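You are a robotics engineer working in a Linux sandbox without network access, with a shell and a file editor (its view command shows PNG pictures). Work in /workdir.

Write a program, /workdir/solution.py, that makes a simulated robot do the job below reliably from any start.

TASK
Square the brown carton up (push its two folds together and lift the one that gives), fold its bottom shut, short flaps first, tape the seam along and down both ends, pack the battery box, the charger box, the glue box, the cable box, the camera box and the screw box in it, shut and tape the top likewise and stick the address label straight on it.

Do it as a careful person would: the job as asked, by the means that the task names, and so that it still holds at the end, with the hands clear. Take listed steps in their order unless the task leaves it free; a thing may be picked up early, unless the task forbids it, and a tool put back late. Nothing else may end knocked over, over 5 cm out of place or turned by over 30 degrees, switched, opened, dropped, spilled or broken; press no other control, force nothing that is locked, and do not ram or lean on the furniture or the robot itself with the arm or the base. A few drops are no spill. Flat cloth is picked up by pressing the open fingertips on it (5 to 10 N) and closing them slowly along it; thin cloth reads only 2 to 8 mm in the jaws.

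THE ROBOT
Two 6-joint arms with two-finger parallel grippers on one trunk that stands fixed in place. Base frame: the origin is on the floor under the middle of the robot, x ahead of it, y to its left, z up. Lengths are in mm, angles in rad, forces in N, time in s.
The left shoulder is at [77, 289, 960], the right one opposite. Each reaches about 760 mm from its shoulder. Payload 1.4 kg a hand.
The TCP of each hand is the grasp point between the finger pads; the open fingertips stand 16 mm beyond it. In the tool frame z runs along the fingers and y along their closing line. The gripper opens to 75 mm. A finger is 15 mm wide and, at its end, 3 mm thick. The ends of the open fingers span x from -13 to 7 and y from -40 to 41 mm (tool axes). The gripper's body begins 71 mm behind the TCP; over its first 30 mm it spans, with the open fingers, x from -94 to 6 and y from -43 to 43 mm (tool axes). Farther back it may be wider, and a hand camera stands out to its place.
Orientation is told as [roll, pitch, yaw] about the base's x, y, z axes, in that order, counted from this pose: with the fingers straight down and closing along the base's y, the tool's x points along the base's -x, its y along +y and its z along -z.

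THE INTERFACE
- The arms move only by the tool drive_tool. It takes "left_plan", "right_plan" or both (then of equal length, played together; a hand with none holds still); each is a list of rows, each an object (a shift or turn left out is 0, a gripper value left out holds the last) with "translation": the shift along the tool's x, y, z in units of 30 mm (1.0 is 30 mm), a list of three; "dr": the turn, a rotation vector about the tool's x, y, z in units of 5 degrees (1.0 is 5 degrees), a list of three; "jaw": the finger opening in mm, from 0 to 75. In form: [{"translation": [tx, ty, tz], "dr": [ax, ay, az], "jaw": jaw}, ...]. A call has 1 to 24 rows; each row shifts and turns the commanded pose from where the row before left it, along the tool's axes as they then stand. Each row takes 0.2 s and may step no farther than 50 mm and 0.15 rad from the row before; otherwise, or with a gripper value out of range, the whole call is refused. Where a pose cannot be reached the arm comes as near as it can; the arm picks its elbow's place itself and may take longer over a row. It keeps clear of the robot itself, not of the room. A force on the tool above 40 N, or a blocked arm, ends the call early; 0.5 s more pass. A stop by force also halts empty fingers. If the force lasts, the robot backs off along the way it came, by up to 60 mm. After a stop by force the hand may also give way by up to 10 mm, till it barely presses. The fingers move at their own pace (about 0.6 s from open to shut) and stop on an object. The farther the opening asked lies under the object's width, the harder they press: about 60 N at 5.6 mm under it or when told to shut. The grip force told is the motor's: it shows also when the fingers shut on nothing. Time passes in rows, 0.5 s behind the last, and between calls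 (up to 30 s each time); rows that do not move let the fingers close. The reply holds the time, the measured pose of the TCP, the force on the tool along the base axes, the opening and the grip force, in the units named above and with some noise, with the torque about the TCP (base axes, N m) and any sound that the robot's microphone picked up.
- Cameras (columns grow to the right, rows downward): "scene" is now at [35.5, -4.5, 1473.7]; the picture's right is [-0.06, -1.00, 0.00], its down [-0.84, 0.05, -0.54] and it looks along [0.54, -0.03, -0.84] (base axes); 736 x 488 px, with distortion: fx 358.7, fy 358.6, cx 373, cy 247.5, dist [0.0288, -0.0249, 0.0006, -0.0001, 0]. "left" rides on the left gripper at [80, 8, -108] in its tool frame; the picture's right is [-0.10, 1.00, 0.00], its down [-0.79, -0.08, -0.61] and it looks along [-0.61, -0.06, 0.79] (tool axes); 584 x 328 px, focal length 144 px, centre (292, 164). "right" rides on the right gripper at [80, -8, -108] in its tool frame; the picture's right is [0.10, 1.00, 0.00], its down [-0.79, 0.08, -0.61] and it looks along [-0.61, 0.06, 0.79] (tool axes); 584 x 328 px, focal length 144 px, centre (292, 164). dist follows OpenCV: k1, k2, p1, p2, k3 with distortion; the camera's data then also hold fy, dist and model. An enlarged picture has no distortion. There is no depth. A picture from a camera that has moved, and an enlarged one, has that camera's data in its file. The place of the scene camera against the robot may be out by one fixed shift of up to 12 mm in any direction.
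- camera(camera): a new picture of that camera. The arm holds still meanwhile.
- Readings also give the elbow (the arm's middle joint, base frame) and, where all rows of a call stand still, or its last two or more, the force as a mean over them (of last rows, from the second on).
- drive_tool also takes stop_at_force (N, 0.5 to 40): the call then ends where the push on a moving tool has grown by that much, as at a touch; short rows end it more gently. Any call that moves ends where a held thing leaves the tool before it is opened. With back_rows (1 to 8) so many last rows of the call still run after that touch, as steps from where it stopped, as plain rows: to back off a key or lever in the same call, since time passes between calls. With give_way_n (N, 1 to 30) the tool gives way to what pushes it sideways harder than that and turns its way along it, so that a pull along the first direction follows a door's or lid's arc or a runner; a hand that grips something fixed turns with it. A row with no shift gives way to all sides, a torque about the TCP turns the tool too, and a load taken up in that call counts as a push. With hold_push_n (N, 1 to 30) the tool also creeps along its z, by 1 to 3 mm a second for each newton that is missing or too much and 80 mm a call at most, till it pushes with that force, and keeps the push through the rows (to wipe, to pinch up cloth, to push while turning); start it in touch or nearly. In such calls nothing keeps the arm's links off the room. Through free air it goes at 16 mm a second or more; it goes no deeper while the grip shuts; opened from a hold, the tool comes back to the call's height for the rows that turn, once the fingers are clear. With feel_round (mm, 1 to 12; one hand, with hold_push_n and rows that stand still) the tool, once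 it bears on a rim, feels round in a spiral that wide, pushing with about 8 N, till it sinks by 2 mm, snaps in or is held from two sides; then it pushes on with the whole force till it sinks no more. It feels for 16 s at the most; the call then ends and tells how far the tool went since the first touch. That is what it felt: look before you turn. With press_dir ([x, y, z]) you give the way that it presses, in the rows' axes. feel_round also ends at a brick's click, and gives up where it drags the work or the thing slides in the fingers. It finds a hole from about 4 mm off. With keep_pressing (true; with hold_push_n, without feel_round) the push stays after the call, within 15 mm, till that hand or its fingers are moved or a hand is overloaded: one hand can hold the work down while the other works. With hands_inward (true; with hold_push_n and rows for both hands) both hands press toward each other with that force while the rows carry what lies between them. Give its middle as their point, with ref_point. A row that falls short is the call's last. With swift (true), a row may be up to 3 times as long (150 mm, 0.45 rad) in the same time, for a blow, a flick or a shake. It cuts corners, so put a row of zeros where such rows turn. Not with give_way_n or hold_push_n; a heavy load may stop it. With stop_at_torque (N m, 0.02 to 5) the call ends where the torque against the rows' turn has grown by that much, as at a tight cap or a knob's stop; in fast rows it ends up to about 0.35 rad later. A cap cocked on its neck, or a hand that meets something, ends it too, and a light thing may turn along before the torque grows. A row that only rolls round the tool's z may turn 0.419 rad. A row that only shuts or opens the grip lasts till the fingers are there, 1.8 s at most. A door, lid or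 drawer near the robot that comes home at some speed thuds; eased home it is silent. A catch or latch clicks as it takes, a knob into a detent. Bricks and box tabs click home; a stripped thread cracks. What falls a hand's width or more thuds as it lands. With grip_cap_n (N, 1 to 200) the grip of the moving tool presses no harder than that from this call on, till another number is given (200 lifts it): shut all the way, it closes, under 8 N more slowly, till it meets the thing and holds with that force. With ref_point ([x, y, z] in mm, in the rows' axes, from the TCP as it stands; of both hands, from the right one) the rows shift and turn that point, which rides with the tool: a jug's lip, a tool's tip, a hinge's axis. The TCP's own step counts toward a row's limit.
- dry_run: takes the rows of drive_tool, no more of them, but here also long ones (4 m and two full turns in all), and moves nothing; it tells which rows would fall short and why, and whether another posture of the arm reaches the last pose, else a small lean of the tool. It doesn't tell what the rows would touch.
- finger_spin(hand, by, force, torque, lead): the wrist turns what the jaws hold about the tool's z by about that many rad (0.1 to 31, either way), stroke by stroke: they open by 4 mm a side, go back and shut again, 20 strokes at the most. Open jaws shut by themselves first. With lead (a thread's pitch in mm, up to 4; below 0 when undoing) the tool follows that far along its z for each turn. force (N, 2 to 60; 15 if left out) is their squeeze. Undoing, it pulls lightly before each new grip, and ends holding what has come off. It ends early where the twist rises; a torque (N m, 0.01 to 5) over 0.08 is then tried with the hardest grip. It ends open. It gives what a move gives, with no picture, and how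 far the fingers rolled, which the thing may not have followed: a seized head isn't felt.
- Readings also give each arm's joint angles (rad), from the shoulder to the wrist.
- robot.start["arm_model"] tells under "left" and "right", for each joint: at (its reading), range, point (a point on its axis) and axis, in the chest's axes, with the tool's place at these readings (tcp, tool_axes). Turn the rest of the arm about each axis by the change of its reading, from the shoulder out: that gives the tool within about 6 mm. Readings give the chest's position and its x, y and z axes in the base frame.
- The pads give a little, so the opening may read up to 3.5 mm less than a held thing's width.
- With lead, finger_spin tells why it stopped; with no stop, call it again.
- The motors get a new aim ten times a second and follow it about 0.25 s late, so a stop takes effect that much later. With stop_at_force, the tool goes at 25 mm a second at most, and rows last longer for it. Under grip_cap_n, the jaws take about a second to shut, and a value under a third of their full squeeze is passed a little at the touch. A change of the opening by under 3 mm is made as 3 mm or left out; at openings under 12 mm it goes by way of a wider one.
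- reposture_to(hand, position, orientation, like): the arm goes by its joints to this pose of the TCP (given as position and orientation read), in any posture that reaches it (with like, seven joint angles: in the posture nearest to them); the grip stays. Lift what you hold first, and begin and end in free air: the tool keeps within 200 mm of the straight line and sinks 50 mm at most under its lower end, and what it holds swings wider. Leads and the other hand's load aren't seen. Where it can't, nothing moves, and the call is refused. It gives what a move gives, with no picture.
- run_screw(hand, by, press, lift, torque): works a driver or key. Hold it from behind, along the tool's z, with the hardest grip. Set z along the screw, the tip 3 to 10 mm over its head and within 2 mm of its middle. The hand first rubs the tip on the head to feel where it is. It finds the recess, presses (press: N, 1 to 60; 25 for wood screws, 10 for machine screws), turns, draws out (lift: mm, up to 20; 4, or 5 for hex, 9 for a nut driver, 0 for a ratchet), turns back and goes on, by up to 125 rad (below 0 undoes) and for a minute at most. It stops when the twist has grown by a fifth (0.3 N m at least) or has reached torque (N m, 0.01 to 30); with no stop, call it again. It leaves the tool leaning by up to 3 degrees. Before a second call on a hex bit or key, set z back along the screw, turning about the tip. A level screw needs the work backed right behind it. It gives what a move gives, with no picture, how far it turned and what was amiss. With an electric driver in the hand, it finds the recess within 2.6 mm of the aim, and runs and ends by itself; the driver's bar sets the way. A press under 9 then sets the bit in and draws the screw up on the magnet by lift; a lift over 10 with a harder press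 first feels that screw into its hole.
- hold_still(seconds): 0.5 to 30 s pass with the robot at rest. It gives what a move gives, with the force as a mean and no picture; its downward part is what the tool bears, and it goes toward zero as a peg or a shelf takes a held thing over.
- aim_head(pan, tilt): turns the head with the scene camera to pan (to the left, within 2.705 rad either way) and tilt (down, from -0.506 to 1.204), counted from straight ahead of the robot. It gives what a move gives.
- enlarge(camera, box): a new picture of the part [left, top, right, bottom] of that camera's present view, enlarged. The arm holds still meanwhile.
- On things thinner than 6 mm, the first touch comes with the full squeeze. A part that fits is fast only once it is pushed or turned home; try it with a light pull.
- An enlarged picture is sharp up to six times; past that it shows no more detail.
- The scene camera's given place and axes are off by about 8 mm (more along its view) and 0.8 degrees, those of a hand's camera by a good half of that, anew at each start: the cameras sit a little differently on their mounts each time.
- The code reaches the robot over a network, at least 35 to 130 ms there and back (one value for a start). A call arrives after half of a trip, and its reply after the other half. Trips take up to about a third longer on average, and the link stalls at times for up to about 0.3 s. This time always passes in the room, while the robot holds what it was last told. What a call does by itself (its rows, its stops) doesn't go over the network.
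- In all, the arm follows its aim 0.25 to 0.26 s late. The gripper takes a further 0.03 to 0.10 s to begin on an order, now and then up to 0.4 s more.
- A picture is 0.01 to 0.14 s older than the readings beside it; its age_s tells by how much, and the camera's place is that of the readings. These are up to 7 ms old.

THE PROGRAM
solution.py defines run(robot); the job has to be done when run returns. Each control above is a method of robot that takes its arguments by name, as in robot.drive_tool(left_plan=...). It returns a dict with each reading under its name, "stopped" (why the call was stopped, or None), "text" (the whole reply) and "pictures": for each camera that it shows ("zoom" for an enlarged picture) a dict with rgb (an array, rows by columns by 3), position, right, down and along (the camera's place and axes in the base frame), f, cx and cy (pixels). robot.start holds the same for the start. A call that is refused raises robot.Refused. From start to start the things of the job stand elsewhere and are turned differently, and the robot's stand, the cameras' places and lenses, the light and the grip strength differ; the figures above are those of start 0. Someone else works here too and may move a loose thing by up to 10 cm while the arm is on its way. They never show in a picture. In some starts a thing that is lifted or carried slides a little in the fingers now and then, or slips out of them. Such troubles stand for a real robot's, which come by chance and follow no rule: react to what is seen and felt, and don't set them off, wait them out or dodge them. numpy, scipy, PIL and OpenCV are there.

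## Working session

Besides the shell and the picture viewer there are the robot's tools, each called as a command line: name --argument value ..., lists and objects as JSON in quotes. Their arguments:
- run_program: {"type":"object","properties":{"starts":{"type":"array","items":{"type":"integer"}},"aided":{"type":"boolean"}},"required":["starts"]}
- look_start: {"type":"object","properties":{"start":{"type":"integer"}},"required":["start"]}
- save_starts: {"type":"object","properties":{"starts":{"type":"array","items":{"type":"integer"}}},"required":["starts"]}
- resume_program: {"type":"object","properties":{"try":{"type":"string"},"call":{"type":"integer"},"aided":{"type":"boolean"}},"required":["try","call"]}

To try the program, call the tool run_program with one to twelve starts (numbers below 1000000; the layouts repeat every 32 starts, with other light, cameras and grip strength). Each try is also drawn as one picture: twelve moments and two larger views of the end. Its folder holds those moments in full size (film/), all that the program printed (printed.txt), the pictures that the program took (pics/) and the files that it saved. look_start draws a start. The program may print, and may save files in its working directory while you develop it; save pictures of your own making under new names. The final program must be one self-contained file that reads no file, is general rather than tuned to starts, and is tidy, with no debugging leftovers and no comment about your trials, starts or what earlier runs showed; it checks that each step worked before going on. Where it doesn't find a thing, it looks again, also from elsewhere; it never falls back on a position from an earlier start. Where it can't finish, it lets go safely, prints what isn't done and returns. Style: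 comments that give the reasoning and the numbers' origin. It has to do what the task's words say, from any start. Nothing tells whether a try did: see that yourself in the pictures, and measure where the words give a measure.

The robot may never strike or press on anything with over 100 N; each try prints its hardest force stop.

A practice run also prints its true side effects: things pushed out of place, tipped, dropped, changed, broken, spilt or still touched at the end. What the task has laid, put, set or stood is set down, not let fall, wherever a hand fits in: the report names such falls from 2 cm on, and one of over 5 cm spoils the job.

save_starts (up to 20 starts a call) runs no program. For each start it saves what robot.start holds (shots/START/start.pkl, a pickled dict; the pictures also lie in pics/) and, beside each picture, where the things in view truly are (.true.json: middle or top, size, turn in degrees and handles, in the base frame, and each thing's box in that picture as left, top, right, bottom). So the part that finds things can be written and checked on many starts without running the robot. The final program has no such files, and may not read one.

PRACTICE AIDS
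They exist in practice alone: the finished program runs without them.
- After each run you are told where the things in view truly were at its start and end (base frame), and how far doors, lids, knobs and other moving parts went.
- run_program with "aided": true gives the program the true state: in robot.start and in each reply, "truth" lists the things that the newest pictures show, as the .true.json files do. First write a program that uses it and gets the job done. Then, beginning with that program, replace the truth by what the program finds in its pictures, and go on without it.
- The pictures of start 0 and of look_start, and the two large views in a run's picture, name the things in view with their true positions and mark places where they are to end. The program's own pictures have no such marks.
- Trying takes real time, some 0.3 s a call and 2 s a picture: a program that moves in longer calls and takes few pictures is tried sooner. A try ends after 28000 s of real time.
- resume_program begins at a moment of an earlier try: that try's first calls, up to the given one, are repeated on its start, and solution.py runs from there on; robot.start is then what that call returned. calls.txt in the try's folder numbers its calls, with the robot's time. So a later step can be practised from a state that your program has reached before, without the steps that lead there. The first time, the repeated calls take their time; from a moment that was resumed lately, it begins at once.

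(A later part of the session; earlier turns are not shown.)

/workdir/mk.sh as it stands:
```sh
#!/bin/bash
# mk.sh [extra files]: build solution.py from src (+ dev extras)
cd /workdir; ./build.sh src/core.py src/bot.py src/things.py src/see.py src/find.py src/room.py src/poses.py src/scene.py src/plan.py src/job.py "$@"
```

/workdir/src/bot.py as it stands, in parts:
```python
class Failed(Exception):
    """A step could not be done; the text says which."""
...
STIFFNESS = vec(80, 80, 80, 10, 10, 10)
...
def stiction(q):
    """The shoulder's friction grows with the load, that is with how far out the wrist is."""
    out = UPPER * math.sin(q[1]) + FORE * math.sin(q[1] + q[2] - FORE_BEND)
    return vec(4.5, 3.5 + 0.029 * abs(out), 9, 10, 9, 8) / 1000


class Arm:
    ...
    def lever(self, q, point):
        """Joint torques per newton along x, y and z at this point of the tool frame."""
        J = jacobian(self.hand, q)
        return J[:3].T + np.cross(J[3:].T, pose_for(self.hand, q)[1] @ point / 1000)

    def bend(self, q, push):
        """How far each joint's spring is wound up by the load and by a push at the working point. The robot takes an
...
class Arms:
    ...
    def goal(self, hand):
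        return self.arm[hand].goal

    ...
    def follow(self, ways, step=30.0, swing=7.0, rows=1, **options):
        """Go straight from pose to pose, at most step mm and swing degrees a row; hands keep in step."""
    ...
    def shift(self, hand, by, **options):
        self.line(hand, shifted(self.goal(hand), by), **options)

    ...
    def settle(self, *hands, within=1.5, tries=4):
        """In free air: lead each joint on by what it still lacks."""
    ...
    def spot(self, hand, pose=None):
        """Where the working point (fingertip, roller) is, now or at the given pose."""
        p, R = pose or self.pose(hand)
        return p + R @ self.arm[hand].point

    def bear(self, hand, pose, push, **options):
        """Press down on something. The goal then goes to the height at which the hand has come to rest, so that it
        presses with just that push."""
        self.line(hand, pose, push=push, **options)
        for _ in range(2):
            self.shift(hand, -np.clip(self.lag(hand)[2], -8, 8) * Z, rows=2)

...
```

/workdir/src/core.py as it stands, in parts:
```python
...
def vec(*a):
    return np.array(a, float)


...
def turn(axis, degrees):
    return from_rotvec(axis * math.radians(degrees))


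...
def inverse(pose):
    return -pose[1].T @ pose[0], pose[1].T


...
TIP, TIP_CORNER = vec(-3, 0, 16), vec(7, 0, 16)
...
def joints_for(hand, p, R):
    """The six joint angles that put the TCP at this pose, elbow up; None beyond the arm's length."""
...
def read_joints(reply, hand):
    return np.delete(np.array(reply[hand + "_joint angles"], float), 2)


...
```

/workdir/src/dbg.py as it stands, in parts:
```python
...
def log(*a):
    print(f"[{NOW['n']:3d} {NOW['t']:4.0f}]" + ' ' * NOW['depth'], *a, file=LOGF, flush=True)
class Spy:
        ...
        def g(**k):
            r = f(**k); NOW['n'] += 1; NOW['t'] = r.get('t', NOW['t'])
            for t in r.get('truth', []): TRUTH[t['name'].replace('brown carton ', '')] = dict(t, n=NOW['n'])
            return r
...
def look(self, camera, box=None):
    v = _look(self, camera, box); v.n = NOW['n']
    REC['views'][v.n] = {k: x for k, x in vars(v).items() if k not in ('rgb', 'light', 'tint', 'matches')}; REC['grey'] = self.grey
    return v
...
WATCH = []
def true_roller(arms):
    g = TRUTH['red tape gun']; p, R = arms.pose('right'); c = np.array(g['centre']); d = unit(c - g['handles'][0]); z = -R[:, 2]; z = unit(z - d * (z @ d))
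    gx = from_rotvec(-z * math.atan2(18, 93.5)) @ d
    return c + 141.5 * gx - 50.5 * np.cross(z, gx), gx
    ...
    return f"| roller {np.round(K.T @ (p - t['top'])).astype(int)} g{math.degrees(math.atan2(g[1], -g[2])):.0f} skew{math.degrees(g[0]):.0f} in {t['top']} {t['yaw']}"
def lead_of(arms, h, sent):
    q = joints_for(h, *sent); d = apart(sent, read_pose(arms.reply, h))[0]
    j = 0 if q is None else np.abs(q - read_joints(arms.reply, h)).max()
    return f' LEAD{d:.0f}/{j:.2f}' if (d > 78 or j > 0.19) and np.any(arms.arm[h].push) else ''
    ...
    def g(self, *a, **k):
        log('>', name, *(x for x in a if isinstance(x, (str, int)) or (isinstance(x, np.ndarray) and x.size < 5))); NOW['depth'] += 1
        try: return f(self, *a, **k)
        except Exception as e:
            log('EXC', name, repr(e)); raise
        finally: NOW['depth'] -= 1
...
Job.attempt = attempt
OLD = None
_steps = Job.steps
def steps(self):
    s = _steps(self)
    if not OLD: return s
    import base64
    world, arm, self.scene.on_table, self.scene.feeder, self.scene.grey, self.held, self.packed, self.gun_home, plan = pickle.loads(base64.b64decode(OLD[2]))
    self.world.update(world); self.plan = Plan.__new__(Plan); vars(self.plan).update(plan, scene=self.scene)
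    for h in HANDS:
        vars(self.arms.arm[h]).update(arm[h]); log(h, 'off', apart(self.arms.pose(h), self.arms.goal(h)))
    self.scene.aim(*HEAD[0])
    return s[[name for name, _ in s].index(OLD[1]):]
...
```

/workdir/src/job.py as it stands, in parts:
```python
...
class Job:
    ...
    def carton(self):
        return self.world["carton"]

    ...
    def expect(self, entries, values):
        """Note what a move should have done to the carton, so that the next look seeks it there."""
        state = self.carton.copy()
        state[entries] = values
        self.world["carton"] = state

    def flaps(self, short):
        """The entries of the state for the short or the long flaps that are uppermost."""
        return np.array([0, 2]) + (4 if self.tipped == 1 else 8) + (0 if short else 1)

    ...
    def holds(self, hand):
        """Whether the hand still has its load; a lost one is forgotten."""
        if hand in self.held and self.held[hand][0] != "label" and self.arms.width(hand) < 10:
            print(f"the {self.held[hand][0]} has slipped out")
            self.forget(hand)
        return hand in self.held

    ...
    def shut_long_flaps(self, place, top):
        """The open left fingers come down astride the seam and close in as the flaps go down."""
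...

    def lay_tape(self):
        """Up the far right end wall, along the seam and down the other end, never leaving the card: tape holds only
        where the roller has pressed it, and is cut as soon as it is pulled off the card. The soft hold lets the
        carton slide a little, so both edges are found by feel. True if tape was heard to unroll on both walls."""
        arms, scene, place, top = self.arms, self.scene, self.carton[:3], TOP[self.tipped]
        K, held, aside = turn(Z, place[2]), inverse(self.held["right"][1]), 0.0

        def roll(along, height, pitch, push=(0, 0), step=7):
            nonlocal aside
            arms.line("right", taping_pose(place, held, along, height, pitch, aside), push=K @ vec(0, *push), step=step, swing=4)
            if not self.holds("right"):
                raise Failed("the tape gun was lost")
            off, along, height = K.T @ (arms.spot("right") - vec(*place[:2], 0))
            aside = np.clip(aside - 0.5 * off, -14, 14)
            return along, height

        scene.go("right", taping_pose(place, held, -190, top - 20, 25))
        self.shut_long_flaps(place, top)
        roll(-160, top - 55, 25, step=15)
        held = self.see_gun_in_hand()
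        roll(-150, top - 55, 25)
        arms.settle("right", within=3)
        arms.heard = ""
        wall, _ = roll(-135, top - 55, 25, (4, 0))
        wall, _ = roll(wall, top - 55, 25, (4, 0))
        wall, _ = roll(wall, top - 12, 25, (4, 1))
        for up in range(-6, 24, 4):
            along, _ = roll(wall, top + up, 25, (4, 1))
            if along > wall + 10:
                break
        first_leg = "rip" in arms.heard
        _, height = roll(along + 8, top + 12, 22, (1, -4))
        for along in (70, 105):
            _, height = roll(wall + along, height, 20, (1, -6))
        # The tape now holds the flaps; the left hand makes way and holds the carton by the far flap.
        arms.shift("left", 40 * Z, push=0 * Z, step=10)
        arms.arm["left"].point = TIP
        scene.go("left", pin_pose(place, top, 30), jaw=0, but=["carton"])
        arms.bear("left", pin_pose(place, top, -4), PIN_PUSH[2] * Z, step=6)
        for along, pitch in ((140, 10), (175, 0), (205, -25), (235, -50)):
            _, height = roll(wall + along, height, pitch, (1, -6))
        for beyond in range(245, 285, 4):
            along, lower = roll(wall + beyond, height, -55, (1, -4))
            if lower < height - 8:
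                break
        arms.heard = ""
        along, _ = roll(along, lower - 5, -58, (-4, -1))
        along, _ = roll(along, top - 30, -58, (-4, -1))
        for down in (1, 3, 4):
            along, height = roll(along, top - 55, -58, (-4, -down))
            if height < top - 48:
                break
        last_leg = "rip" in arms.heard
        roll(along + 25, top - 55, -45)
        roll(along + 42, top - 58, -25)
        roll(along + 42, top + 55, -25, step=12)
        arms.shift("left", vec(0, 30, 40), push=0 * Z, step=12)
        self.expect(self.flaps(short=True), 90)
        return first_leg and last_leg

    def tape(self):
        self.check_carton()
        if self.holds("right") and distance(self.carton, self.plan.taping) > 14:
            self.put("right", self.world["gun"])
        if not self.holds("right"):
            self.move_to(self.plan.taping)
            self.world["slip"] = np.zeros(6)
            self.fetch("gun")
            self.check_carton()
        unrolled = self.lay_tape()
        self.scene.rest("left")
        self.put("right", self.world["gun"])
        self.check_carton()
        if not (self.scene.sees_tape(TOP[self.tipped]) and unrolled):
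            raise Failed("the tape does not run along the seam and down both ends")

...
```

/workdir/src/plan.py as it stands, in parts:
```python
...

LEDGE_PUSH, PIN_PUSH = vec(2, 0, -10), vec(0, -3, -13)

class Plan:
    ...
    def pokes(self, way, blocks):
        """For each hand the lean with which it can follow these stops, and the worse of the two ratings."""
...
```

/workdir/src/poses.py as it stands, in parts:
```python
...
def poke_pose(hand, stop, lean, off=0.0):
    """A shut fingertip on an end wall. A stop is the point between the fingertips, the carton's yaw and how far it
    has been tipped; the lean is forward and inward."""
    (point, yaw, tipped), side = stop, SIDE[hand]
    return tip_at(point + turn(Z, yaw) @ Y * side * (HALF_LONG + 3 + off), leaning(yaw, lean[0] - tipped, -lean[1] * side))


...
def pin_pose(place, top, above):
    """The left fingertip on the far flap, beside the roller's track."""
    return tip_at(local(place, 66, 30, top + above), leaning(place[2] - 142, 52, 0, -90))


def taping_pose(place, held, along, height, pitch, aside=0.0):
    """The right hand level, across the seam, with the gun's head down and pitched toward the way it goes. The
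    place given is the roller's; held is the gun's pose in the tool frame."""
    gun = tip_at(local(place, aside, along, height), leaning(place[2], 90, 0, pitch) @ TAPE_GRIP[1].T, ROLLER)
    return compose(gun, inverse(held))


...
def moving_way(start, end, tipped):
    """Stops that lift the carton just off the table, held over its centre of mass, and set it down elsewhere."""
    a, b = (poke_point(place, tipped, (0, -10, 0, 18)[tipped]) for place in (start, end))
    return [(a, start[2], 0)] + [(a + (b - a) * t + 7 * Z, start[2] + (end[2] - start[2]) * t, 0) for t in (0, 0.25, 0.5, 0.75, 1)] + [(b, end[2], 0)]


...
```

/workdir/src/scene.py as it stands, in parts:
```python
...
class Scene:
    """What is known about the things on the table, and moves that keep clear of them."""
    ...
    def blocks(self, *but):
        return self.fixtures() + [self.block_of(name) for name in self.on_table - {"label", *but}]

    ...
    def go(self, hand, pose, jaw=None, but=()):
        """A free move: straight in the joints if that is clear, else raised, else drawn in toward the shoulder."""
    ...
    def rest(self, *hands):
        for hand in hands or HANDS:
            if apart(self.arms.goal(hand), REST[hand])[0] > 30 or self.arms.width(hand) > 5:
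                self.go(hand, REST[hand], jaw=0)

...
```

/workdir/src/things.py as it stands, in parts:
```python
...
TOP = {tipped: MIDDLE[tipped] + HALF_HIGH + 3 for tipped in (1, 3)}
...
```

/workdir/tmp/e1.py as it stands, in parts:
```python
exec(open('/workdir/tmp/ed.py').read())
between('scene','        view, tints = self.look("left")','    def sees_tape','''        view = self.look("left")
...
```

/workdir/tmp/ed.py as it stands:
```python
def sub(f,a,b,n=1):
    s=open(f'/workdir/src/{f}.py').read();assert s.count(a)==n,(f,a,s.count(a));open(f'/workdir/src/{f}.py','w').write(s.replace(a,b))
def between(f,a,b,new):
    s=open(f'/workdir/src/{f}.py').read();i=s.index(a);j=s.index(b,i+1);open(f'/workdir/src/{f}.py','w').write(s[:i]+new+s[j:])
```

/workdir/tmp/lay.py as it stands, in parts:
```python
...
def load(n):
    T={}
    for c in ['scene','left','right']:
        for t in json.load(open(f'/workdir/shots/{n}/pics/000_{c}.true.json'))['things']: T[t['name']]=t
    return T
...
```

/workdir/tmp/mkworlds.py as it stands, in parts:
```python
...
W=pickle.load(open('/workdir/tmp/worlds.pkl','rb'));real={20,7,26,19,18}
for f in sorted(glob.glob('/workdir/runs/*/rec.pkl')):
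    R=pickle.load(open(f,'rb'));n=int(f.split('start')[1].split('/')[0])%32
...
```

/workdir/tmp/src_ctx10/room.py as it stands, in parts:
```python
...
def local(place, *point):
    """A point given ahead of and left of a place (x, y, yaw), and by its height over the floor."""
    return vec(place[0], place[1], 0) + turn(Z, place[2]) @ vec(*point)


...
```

```bash
cd /workdir && cat src/see.py
```

```text
# ---------------------------------------------------------------- seeing

# Share of red and of blue in each material, after dividing by the table's grey; that takes out the
# camera's colour cast and the light. The white things are told by their brightness instead.
TINTS = {"card": (0.29, -0.29), "battery": (-0.19, -0.08), "glue": (0.03, 0.23), "cable": (-0.33, 0.39),
         "camera": (0.68, -0.37), "screw": (0.43, -0.58), "red": (0.72, -0.39), "tape": (0.5, -0.46)}

# How large the unknown errors may be (mm, degrees). The scene camera: shift and turn. An arm: the zeros
# of its joints and a shift. A hand's camera: shift and turn on its mount.
ERRORS = {"scene": vec(12, 12, 12, 0.8, 0.8, 0.8),
          **{hand: vec(0.4, 0.4, 0.7, 2.5, 1.3, 2, 10, 4, 3) for hand in HANDS},
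          **{hand + " camera": vec(3, 3, 7, 0.3, 0.3, 0.3) for hand in HANDS}}


def moved(pose, error):
    """A pose shifted and turned along its own axes."""
    return pose[0] + pose[1] @ error[:3], pose[1] @ from_rotvec(np.radians(error[3:]))


def gun_in_hand(slip):
    """The gun's pose in the tool frame, after it has slipped so much from the taping grip."""
    return compose(moved((np.zeros(3), np.eye(3)), slip), inverse(TAPE_GRIP))


def lookup(image, pixels):
    """The image between its pixels (whose middles lie at half numbers); NaN outside."""
    flat = (pixels.reshape(-1, pixels.shape[-2], 2) - 0.5).astype(np.float32)
    found = cv2.remap(image, flat[..., 0], flat[..., 1], cv2.INTER_LINEAR, borderValue=(np.nan,) * 4)
    return found.reshape(pixels.shape[:-1] + image.shape[2:])


class View:
    """One picture, and where things fall in it. world holds the states of things and the errors."""

    def __init__(self, picture, camera, reading):
        self.name, self.rgb = camera, picture["rgb"].astype(np.float32)
        self.pose = np.array(picture["position"]), np.column_stack([picture[k] for k in ("right", "down", "along")])
        self.focal, self.centre = vec(picture["f"], picture.get("fy", picture["f"])), vec(picture["cx"], picture["cy"])
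        self.dist = picture.get("dist", np.zeros(5))
        self.q = {hand: read_joints(reading, hand) for hand in HANDS}
        if camera in HANDS:
            p, R = read_pose(reading, camera)
            self.mount = R.T @ (self.pose[0] - p), R.T @ self.pose[1]

    def camera(self, world):
        if self.name not in HANDS:
            return moved(self.pose, world["scene"])
        return moved(compose(self.tool(self.name, world), self.mount), world[self.name + " camera"])

    def tool(self, hand, world):
        p, R = pose_for(hand, self.q[hand] + np.radians(world[hand][:6]))
        return p + world[hand][6:], R

    def shape(self, name, world):
        if name == "fingers":
            return finger_shape(self.tool(self.name, world))
        if name == "slip":
            return gun_shape(compose(self.tool("right", world), gun_in_hand(world["slip"])))
        return shape_of(name, *world[name])

    def pixels(self, points, world):
        """NaN for points behind the lens."""
        p, axes = self.camera(world)
        seen = (points - p) @ axes
        flat = seen[..., :2] / np.where(seen[..., 2:] > 15, seen[..., 2:], np.nan)
        k1, k2, p1, p2, k3 = self.dist
        r2 = np.minimum((flat ** 2).sum(-1, keepdims=True), 2.0)
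        skew = 2 * (flat @ vec(p2, p1))[..., None] * flat + r2 * vec(p2, p1)
        return (flat * (1 + r2 * (k1 + r2 * (k2 + r2 * k3))) + skew) * self.focal + self.centre

    def table_grey(self, world):
        """The commonest colour among the nearly neutral ones where the table must be."""
        spots = np.array([[(x, y, TABLE) for x in range(360, 700, 8)] for y in range(-560, 320, 8)])
        colours = lookup(self.rgb, np.nan_to_num(self.pixels(spots, world), nan=-9)).reshape(-1, 3)
        colours = colours[np.ptp(colours, axis=1) < 0.25 * colours.mean(1)]
        grey = np.median(colours, axis=0)
        return np.median(colours[np.abs(colours / grey - 1).max(1) < 0.3], axis=0)

    def balance(self, grey):
        relative = cv2.GaussianBlur(self.rgb, (0, 0), 0.6) / grey.astype(np.float32)
        self.light = relative.mean(2)
        self.tint = (relative[..., ::2] - self.light[..., None]) / (self.light[..., None] + 0.02)
        self.matches = {}

    def hide(self, balls, world):
        """Leave out what these balls cover."""
        p, axes = self.camera(world)
        radii = (balls[:, 3] + 8) * self.focal[0] / ((balls[:, :3] - p) @ axes[:, 2])
        cover = np.zeros(self.light.shape, np.uint8)
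        for middle, radius in zip(self.pixels(balls[:, :3], world), radii):
            if np.all(np.abs(middle) < 5000):
                cv2.circle(cover, tuple(map(int, middle)), int(radius), 1, -1)
        self.light[cover > 0] = self.tint[cover > 0] = np.nan

    def match(self, material):
        """1 where the picture has that material's colour, 0 on the table; NaN on the black gripper."""
        if material not in self.matches:
            if material == "red":
                # Red and blue together are short of green: that tells the gun's hub from its orange roll.
                like = np.clip((self.tint.sum(2) - 0.07) / 0.2, 0, 1) * (self.tint[..., 0] > 0.2)
            elif material in TINTS:
                tint = np.float32(TINTS[material])
                like = np.clip(1 - np.linalg.norm(self.tint - tint, axis=2) / np.linalg.norm(tint), 0, 0.8) / 0.8
                like[self.light < 0.27] = np.nan
            elif material == "black":
                like = np.clip((0.85 - self.light) / 0.5, 0, 1)
            else:
                # White is about 1.6 times as bright as what lies round it, in a shadow too.
                like = np.log(np.clip(self.light, 0.5, 2)) / math.log(1.6)
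            self.matches[material] = like.astype(np.float32)
        return self.matches[material]

    def likeliest(self, material):
        """Its match, but only where no material of a truly different colour fits better."""
        if material == "white":
            return np.clip((self.light - 1.1) / 0.45, 0, 1) * (np.linalg.norm(self.tint, axis=2) < 0.2)
        off = {other: np.linalg.norm(self.tint - np.float32(tint), axis=2) for other, tint in TINTS.items()}
        return np.nan_to_num(self.match(material)) * (off[material] < np.min(list(off.values()), axis=0) + 0.04)

    def outline(self, shape, world):
        """Points on the silhouette of a shape made of convex parts: their weights on the shape's corners,
        their pixels, the outward normals and the part that each belongs to."""
        corners = self.pixels(np.vstack([points for _, points in shape]), world)
        cover, rows, first = np.zeros(self.rgb.shape[:2], np.uint8), [], 0
        materials = [material for material, _ in shape]
        for part, (material, points) in enumerate(shape):
            own = corners[first:first + len(points)]
            if np.all(np.abs(own) < 5000):
                hull = first + cv2.convexHull(own.astype(np.float32), returnPoints=False)[:, 0]
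                cv2.fillConvexPoly(cover, np.round((corners[hull] - 0.5) * 16).astype(np.int32), 1 + materials.index(material), shift=4)
                for a, b in zip(hull, np.roll(hull, -1)):
                    step = corners[b] - corners[a]
                    count = min(int(np.linalg.norm(step) / 3), 24)
                    rows += [(a, b, (k + 0.5) / count, *unit(vec(step[1], -step[0])), part) for k in range(count)]
            first += len(points)
        rows = np.array(rows).reshape(-1, 6)
        mix = np.eye(first)[rows[:, 0].astype(int)] * (1 - rows[:, 2:3]) + np.eye(first)[rows[:, 1].astype(int)] * rows[:, 2:3]
        at, normal = self.pixels(mix @ np.vstack([points for _, points in shape]), world), rows[:, 3:5]
        part = rows[:, 5].astype(int)
        outside = lookup(cover.astype(np.float32), (at + 2.5 * normal)[None])[0] if len(rows) else np.zeros(0)
        free = np.abs(outside - [1 + materials.index(materials[k]) for k in part]) > 0.9
        return mix[free], at[free], normal[free], part[free]

    def contrast(self, shape, part, at, normal):
        """How much more like its part's material the picture is just inside each point than just outside."""
        found = np.full(at.shape[:-1], np.nan, np.float32)
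        for material in {material for material, _ in shape}:
            own = np.array([shape[k][0] == material for k in part], bool)
            if own.any():
                image, here, across = self.match(material), at[:, own], normal[own]
                found[:, own] = sum(lookup(image, here - d * across) - lookup(image, here + d * across) for d in (0.7, 1.8)) / 2
        return found

    def edges(self, shape, world, play):
        """Where the silhouette truly is: shifted as a whole by up to play mm, then point by point across.
        Gives the corner weights, normals and pixels of the points found, and how many could be expected."""
        mix, at, normal, part = self.outline(shape, world)
        if len(at) < 8:
            return mix[:0], normal[:0], at[:0], len(at)
        p, axes = self.camera(world)
        reach_px = min(play * self.focal[0] / max((shape[0][1].mean(0) - p) @ axes[:, 2], 60), 90)
        if reach_px > 4:
            steps = np.linspace(-reach_px, reach_px, 2 * int(reach_px / 2) + 1)
            shifts, few = np.array(list(itertools.product(steps, steps))), slice(None, None, 1 + len(at) // 120)
            score = np.nan_to_num(self.contrast(shape, part[few], at[few] + shifts[:, None], normal[few])).mean(1)
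            at = at + shifts[np.argmax(score * (1 - 0.15 * np.linalg.norm(shifts, axis=1) / reach_px))]
        across = np.arange(-1, 1.01, 1 / 12) * np.clip(reach_px / 2, 3, 12)
        strength = self.contrast(shape, part, at + across[:, None, None] * normal, normal)
        lit, strength = np.isfinite(strength[len(across) // 2]), np.nan_to_num(strength)
        best = strength.argmax(0)
        peak = np.maximum(strength - 0.6 * strength.max(0), 0) * (np.abs(across[:, None] - across[best]) < 2.5)
        good = (strength.max(0) > 0.3) & (best > 0) & (best < len(across) - 1)
        offset = (across @ peak)[good] / peak.sum(0)[good]
        return mix[good], normal[good], at[good] + offset[:, None] * normal[good], max(np.sum(lit | good), len(at) / 3)


def fit(world, views, names, free, plays):
    """Adjust the free entries of world, each within about the given spreads, till the named shapes' silhouettes
    lie on the pictures' edges; once for each of the narrowing plays. Gives the share of the outline in view that
    was found."""
    spread = np.concatenate([np.pad(free[key], (0, len(world[key]) - len(free[key]))) for key in free])
    expected = np.concatenate([world[key] * (key not in ERRORS) for key in free])
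    state = np.concatenate([world[key] for key in free])
    cuts, loose = np.cumsum([len(world[key]) for key in free])[:-1], np.flatnonzero(spread)

    def shapes(view, world):
        return [view.shape(name, world) for name in names if name != "fingers" or view.name in HANDS]

    def misses(state):
        trial = {**world, **dict(zip(free, np.split(state, cuts)))}
        corners = [np.vstack([points for _, points in sum(shapes(view, trial), [])]) for view in views]
        return np.concatenate([((view.pixels(mix @ own, trial) - at) * normal).sum(1)
                               for view, own, (mix, normal, at) in zip(views, corners, targets)])

    for play in plays:
        found = [[view.edges(shape, world, play) for shape in shapes(view, world)] for view in views]
        targets = [(block_diag(*[f[0] for f in row]), *(np.vstack([f[k] for f in row]) for k in (1, 2))) for row in found]
        if sum(len(at) for _, _, at in targets) < 8:
            return 0.0
        for _ in range(3):
            miss = np.nan_to_num(misses(state), nan=99.0)
            slopes = np.nan_to_num([(misses(state + np.eye(len(state))[k] * 0.01) - miss) * 100 * spread[k] for k in loose]).T
            # Neighbouring points err together, so each counts as if it were 3 px unsure; outliers fade out.
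            weight = 1 / (1 + (miss / max(0.7, 2 * np.median(np.abs(miss)))) ** 2) / 3 ** 2
            slopes = np.where(miss[:, None] == 99.0, 0, slopes)
            pull = slopes.T @ (weight * miss) + (state - expected)[loose] / spread[loose]
            state[loose] -= spread[loose] * np.linalg.solve(slopes.T @ (weight[:, None] * slopes) + np.eye(len(loose)), pull)
        world.update(zip(free, np.split(state.copy(), cuts)))
    return float(np.sum(np.abs(miss) < 2) / sum(f[3] for row in found for f in row))
```

```bash
cd /workdir && cp -r src tmp/src_ctx11
cat > tmp/e.py <<'E'
exec(open('tmp/ed.py').read())
between('job','    def lay_tape(self):','    def tape(self):','''    def lay_tape(self):
        """Up the far right end wall, along the seam and down the other end, never leaving the card: tape holds only
        where the roller has pressed it, and is cut some 80 mm beyond the last such place. The soft hold lets the
        carton slide a little, so both edges are found by feel."""
        arms, scene, place, top = self.arms, self.scene, self.carton[:3], TOP[self.tipped]
        K, held, aside = turn(Z, place[2]), inverse(self.held["right"][1]), 0.0

        def roll(along, height, pitch, push=(0, 0), step=7, braced=False):
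            """Braced, the left hand pushes back as hard as the roller pushes the carton along."""
            nonlocal aside
            ways, pushes = {"right": [taping_pose(place, held, along, height, pitch, aside)]}, {"right": K @ vec(0, *push)}
            if braced:
                ways["left"], pushes["left"] = [arms.goal("left")], K @ (PIN_PUSH - push[0] * Y)
            arms.follow(ways, push=pushes, step=step, swing=4)
            if not self.holds("right"):
                raise Failed("the tape gun was lost")
            off, along, height = K.T @ (arms.spot("right") - vec(*place[:2], 0))
            aside = np.clip(aside - 0.5 * off, -14, 14)
            return along, height

        scene.go("right", taping_pose(place, held, -190, top - 20, 25))
        self.shut_long_flaps(place, top)
        roll(-160, top - 55, 25, step=15)
        held = self.see_gun_in_hand()
        roll(-150, top - 55, 25)
        arms.settle("right", within=3)
        roll(-138, top - 55, 25)
        wall, _ = roll(-135, top - 55, 25, (4.5, 0), braced=True)
        wall, _ = roll(wall, top - 55, 25, (4.5, 0), braced=True)
        wall, _ = roll(wall, top - 18, 25, (4.5, 0), braced=True)
        # The arm yields 8 mm a newton, and the roller would shoot that far past the edge: so it eases off first.
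        for up in range(-10, 24, 5):
            along, _ = roll(wall, top + up, 25, (2, 0), braced=True)
            if along > wall + 10:
                break
        _, height = roll(max(along, wall + 22), top + 10, 25, (0, -6), braced=True)
        for along in (60, 105):
            _, height = roll(wall + along, height, 20, (1, -6), braced=True)
        # The tape now holds the flaps; the left hand makes way and holds the carton by the far flap.
        arms.shift("left", 40 * Z, push=0 * Z, step=10)
        arms.arm["left"].point = TIP
        scene.go("left", pin_pose(place, top, 30), jaw=0, but=["carton"])
        arms.bear("left", pin_pose(place, top, -4), PIN_PUSH[2] * Z, step=6)
        for along, pitch in ((140, 10), (175, 0), (205, -25), (235, -50)):
            _, height = roll(wall + along, height, pitch, (1, -6))
        for beyond in range(245, 285, 4):
            along, lower = roll(wall + beyond, height, -55, (1, -4))
            if lower < height - 8:
                break
        along, _ = roll(along, lower - 5, -58, (-4, -1))
        along, _ = roll(along, top - 30, -58, (-4, -1))
        for down in (1, 3, 4):
            along, height = roll(along, top - 55, -58, (-4, -down))
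            if height < top - 48:
                break
        roll(along + 25, top - 55, -45)
        roll(along + 42, top - 58, -25)
        roll(along + 42, top + 55, -25, step=12)
        arms.shift("left", vec(0, 30, 40), push=0 * Z, step=12)
        self.expect(self.flaps(short=True), 90)

''')
sub('job','''        unrolled = self.lay_tape()
''','''        self.lay_tape()
''')
sub('job','''        if not (self.scene.sees_tape(TOP[self.tipped]) and unrolled):
''','''        if not self.scene.sees_tape(TOP[self.tipped]):
''')
sub('plan','vec(0, -3, -13)','vec(0, -2, -13)')
E
python3 tmp/e.py
cat > rs.sh <<'E'
#!/bin/bash
# rs.sh "RUN RUN.." "step name" [files]: build for resume_program at the start of that step of these runs (prints the call numbers)
cd /workdir; t=$1; s=$2; shift; shift
python3 - "$t" "$s" <<'P'
import pickle,base64,sys,glob
out=[]
for r in sys.argv[1].split():
  for d in sorted(glob.glob(f'/workdir/runs/{r}*')):
    found=[x for x in pickle.load(open(d+'/rec.pkl','rb'))['states'] if x[1]==sys.argv[2]]
    if not found: continue
    n,name,st=found[0]
    t=[float(l[1:l.index(']')].split()[1]) for l in open(d+'/log.txt') if '===== '+name in l][0]
    out.append((t,name,base64.b64encode(st)));print(d,'call',n,'t',t)
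open('/workdir/tmp/old.py','w').write(f'OLDS={out!r}\n')
P
./mk.sh src/dbg.py tmp/old.py "$@"
E
python3 - <<'E'
s=open('/workdir/src/dbg.py').read()
s=s.replace("OLD = None\n","OLDS = None\n").replace("    if not OLD: return s\n","    if not OLDS: return s\n    OLD = min(OLDS, key=lambda o: abs(o[0] - self.robot.start['t']))\n")
s=s.replace("def lead_of(","""def force_of(arms, h):
    a = arms.arm[h]; q = read_joints(arms.reply, h); c = joints_for(h, *a.sent)
    if c is None: return np.zeros(3)
    w = 1 / (stiction(q) * STIFFNESS); tau = (c - q - a.bend(q, 0 * Z)) * STIFFNESS
    return np.linalg.lstsq(a.lever(q, a.point) * w[:, None], tau * w, rcond=None)[0]
def lead_of(""")
open('/workdir/src/dbg.py','w').write(s)
E
cat > tmp/x_b.py <<'E'
REF={}
def watch_tape(arms):
    place=JOB[0].carton;K=turn(Z,place[2]);top=TOP[JOB[0].tipped];p,gx=true_roller(arms);g=K.T@gx
    live={k:np.array(t['pivot']) for k,t in TRUTH.items() if 'pivot' in t and t['n']==NOW['n']}
    for k in live: REF.setdefault(k,live[k])
    slide=np.mean([K.T@(live[k]-REF[k]) for k in live],axis=0) if live else np.zeros(3)
    return f"| roller {np.round(K.T@(p-vec(*place[:2],top))).astype(int)} g{math.degrees(math.atan2(g[1],-g[2])):.0f} slide {np.round(slide).astype(int)} FR{K.T@force_of(arms,'right')} FL{K.T@force_of(arms,'left')}"
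JOB=[]
_sg=Job.see_gun_in_hand
def see_gun_in_hand(self):
    r=_sg(self);self.scene.look('scene');JOB[:]=[self];REF.clear();WATCH[:]=[watch_tape];return r
Job.see_gun_in_hand=see_gun_in_hand
_put=Job.put
def put(self,*a):
    WATCH[:]=[];_put(self,*a)
Job.put=put
_tp=Scene.sees_tape
def sees_tape(self,top):
    r=_tp(self,top);log('TAPE',r,np.round(self.dbg*100))
    job=JOB[0];way=moving_way(job.carton,job.carton,job.tipped);leans,_=job.plan.pokes(way,self.blocks('carton'))
    for off,aside in ((60,30),):
        stop=(local(job.carton,aside,0,top-25),job.carton[2],0)
        self.go('right',poke_pose('right',stop,leans['right'],off),jaw=0);self.look('right')
    self.rest()
    return True
Scene.sees_tape=sees_tape
STOP_AFTER='tape the bottom'
Job.return_gun=lambda self:None
E
./rs.sh "072" "tape the bottom" tmp/x_b.py; grep -n 'drive_tool\|camera' runs/072_start26/calls.txt | sed -n 215,220p | cut -c1-150
```

```text
/workdir/runs/072_start0 call 280 t 513.0
/workdir/runs/072_start19 call 283 t 515.0
/workdir/runs/072_start25 call 274 t 496.0
/workdir/runs/072_start26 call 218 t 414.0
236:236 437.4 s drive_tool
237:237 442.0 s drive_tool
238:238 446.2 s drive_tool
240:240 450.2 s drive_tool
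241:241 450.2 s camera
242:242 451.4 s drive_tool
```

resume_program --try "runs/072_start26" --call 218 --aided true

```text
start 26: the program ran to its end; ended at 840 s after 261 calls; force stops 0; side effects: order gun is still touched; picture: runs/073_start26/film.png
truly, at the start (base frame, mm): brown carton middle [390.0, -155.0, 742.0], turned -90.0 degrees; battery box middle [256.0, 39.0, 749.0], turned 30.0 degrees; brown carton inside top [345.0, -155.0, 828.0], turned -90.0 degrees; charger box middle [313.0, 295.0, 757.0], turned 63.0 degrees; glue box middle [221.0, 191.0, 753.0], turned -89.0 degrees; cable box middle [287.0, 148.0, 752.0], turned 101.0 degrees; camera box middle [505.0, 207.0, 751.0], turned 126.0 degrees; screw box middle [414.0, 137.0, 750.0], turned -177.0 degrees; address label middle [565.0, 100.0, 815.0], turned -90.0 degrees; brown carton left bottom flap middle [300.0, -120.0, 749.0], turned to 0.0 degrees (shut 90.0, open 0.0); brown carton front bottom flap middle [296.0, -155.0, 742.0], turned to 0.0 degrees (shut 90.0, open 0.0); brown carton left wall middle [390.0, -120.0, 749.0], turned to 2.0 degrees (shut 90.0, open 0.0); brown carton left top flap middle [480.0, -120.0, 749.0], turned to 0.0 degrees (shut 90.0, open 0.0); brown carton front top flap middle [484.0, -155.0, 742.0], turned to 0.0 degrees (shut 90.0, open 0.0); brown carton back bottom flap middle [296.0, -325.0, 752.0], turned to 0.0 degrees (shut 90.0, open 0.0); brown carton back wall middle [390.0, -325.0, 752.0], turned to 178.0 degrees (shut 90.0, open 0.0)
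truly, at the end (base frame, mm): brown carton middle [316.0, -144.0, 876.0], turned -50.0 degrees; battery box middle [247.0, 371.0, 749.0], turned -89.0 degrees; brown carton inside top [382.0, -88.0, 921.0], turned -50.0 degrees; charger box middle [313.0, 295.0, 757.0], turned 63.0 degrees; glue box middle [221.0, 191.0, 753.0], turned -89.0 degrees; cable box middle [287.0, 148.0, 752.0], turned 101.0 degrees; camera box middle [505.0, 207.0, 751.0], turned 126.0 degrees; screw box middle [414.0, 137.0, 750.0], turned -177.0 degrees; address label middle [565.0, 100.0, 815.0], turned -90.0 degrees; red tape gun middle [112.0, -519.0, 982.0], turned 120.0 degrees
truly, parts that move: brown carton left bottom flap turns from 90 (shut) to 0 (open) degrees: 0 at the start, 0 to 159.3 on the way, 94 at the end; brown carton front bottom flap turns from 90 (shut) to 0 (open) degrees: 0 at the start, -0.7 to 90.5 on the way, 90.2 at the end; brown carton left wall turns from 90 (shut) to 0 (open) degrees: 2 at the start, 2 to 135 on the way, 90.8 at the end; brown carton left top flap turns from 90 (shut) to 0 (open) degrees: 0 at the start, 0 to 0 on the way, 0 at the end; brown carton front top flap turns from 90 (shut) to 0 (open) degrees: 0 at the start, -0.4 to 1.1 on the way, 1.1 at the end; brown carton back bottom flap turns from 90 (shut) to 0 (open) degrees: 0 at the start, -0.9 to 90.5 on the way, 90.3 at the end; brown carton back wall turns from 90 (shut) to 0 (open) degrees: 178 at the start, 45 to 178 on the way, 89.2 at the end; brown carton back top flap turns from 90 (shut) to 0 (open) degrees: 0 at the start, 0 to 0.8 on the way, 0.6 at the end
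tape the bottom: the right hand cannot reach [ 526. -225.  912.]
tape the bottom: the right hand cannot reach [ 528. -215.  912.]
tape the bottom: a move was cut short (stopped in row 3 (left hand): the arm was blocked (hand on something outside); the commanded pose is now the measured one)
Not done: tape the bottom; stand it upright; pack the battery box; pack the charger box; pack the glue box; pack the cable box; pack the camera box; pack the screw box; fold the top flaps; tape the top; stick the label on
```

resume_program --try "runs/072_start0" --call 280 --aided true

```text
start 0: the program ran to its end; ended at 1011 s after 295 calls; force stops 0; side effects: none; picture: runs/074_start0/film.png
truly, at the start (base frame, mm): battery box middle [346.0, 21.0, 749.0], turned -77.0 degrees; brown carton inside top [457.0, -125.0, 828.0], turned -102.0 degrees; charger box middle [384.0, 131.0, 757.0], turned -24.0 degrees; glue box middle [626.0, 223.0, 753.0], turned -175.0 degrees; cable box middle [577.0, 56.0, 752.0], turned -111.0 degrees; camera box middle [453.0, 259.0, 751.0], turned 21.0 degrees; screw box middle [490.0, 66.0, 750.0], turned -156.0 degrees; address label middle [674.0, 63.0, 815.0], turned -78.0 degrees; brown carton left bottom flap middle [420.0, -82.0, 749.0], turned to 0.0 degrees (shut 90.0, open 0.0); brown carton front bottom flap middle [409.0, -115.0, 742.0], turned to 0.0 degrees (shut 90.0, open 0.0); brown carton back bottom flap middle [375.0, -282.0, 752.0], turned to 0.0 degrees (shut 90.0, open 0.0); brown carton left wall middle [508.0, -100.0, 749.0], turned to 2.0 degrees (shut 90.0, open 0.0); brown carton back wall middle [467.0, -300.0, 752.0], turned to 178.0 degrees (shut 90.0, open 0.0); brown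 carton left top flap middle [596.0, -118.0, 749.0], turned to 0.0 degrees (shut 90.0, open 0.0); label feeder middle [700.0, 68.0, 777.0], turned -78.0 degrees
truly, at the end (base frame, mm): brown carton middle [352.0, -145.0, 876.0], turned -47.0 degrees; battery box middle [489.0, 369.0, 749.0], turned -89.0 degrees; brown carton inside top [415.0, -86.0, 921.0], turned -47.0 degrees; charger box middle [328.0, 385.0, 757.0], turned -90.0 degrees; glue box middle [357.0, 218.0, 753.0], turned -180.0 degrees; cable box middle [340.0, 294.0, 752.0], turned -180.0 degrees; camera box middle [453.0, 259.0, 751.0], turned 21.0 degrees; screw box middle [403.0, 399.0, 750.0], turned -180.0 degrees; address label middle [674.0, 63.0, 815.0], turned -78.0 degrees; red tape gun middle [420.0, -662.0, 769.0], turned 19.0 degrees
truly, parts that move: brown carton left bottom flap turns from 90 (shut) to 0 (open) degrees: 0 at the start, -0.2 to 152.9 on the way, 90 at the end; brown carton front bottom flap turns from 90 (shut) to 0 (open) degrees: 0 at the start, -0.1 to 90.3 on the way, 90.2 at the end; brown carton back bottom flap turns from 90 (shut) to 0 (open) degrees: 0 at the start, 0 to 90.3 on the way, 90.3 at the end; brown carton left wall turns from 90 (shut) to 0 (open) degrees: 2 at the start, 2 to 135 on the way, 91.6 at the end; brown carton back wall turns from 90 (shut) to 0 (open) degrees: 178 at the start, 45 to 178 on the way, 88.4 at the end; brown carton left top flap turns from 90 (shut) to 0 (open) degrees: 0 at the start, 0 to 4 on the way, 0.8 at the end; brown carton back top flap turns from 90 (shut) to 0 (open) degrees: 0 at the start, -1.4 to 1.7 on the way, 0.7 at the end; brown carton front top flap turns from 90 (shut) to 0 (open) degrees: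 0.9 at the start, 0.4 to 1.3 on the way, 1.3 at the end
tape the bottom: the right hand cannot reach [ 547. -194.  907.]
tape the bottom: the right hand cannot reach [ 544. -198.  907.]
tape the bottom: the right hand cannot reach [ 557. -217.  910.]
Not done: tape the bottom; stand it upright; pack the battery box; pack the charger box; pack the glue box; pack the cable box; pack the camera box; pack the screw box; fold the top flaps; tape the top; stick the label on
```

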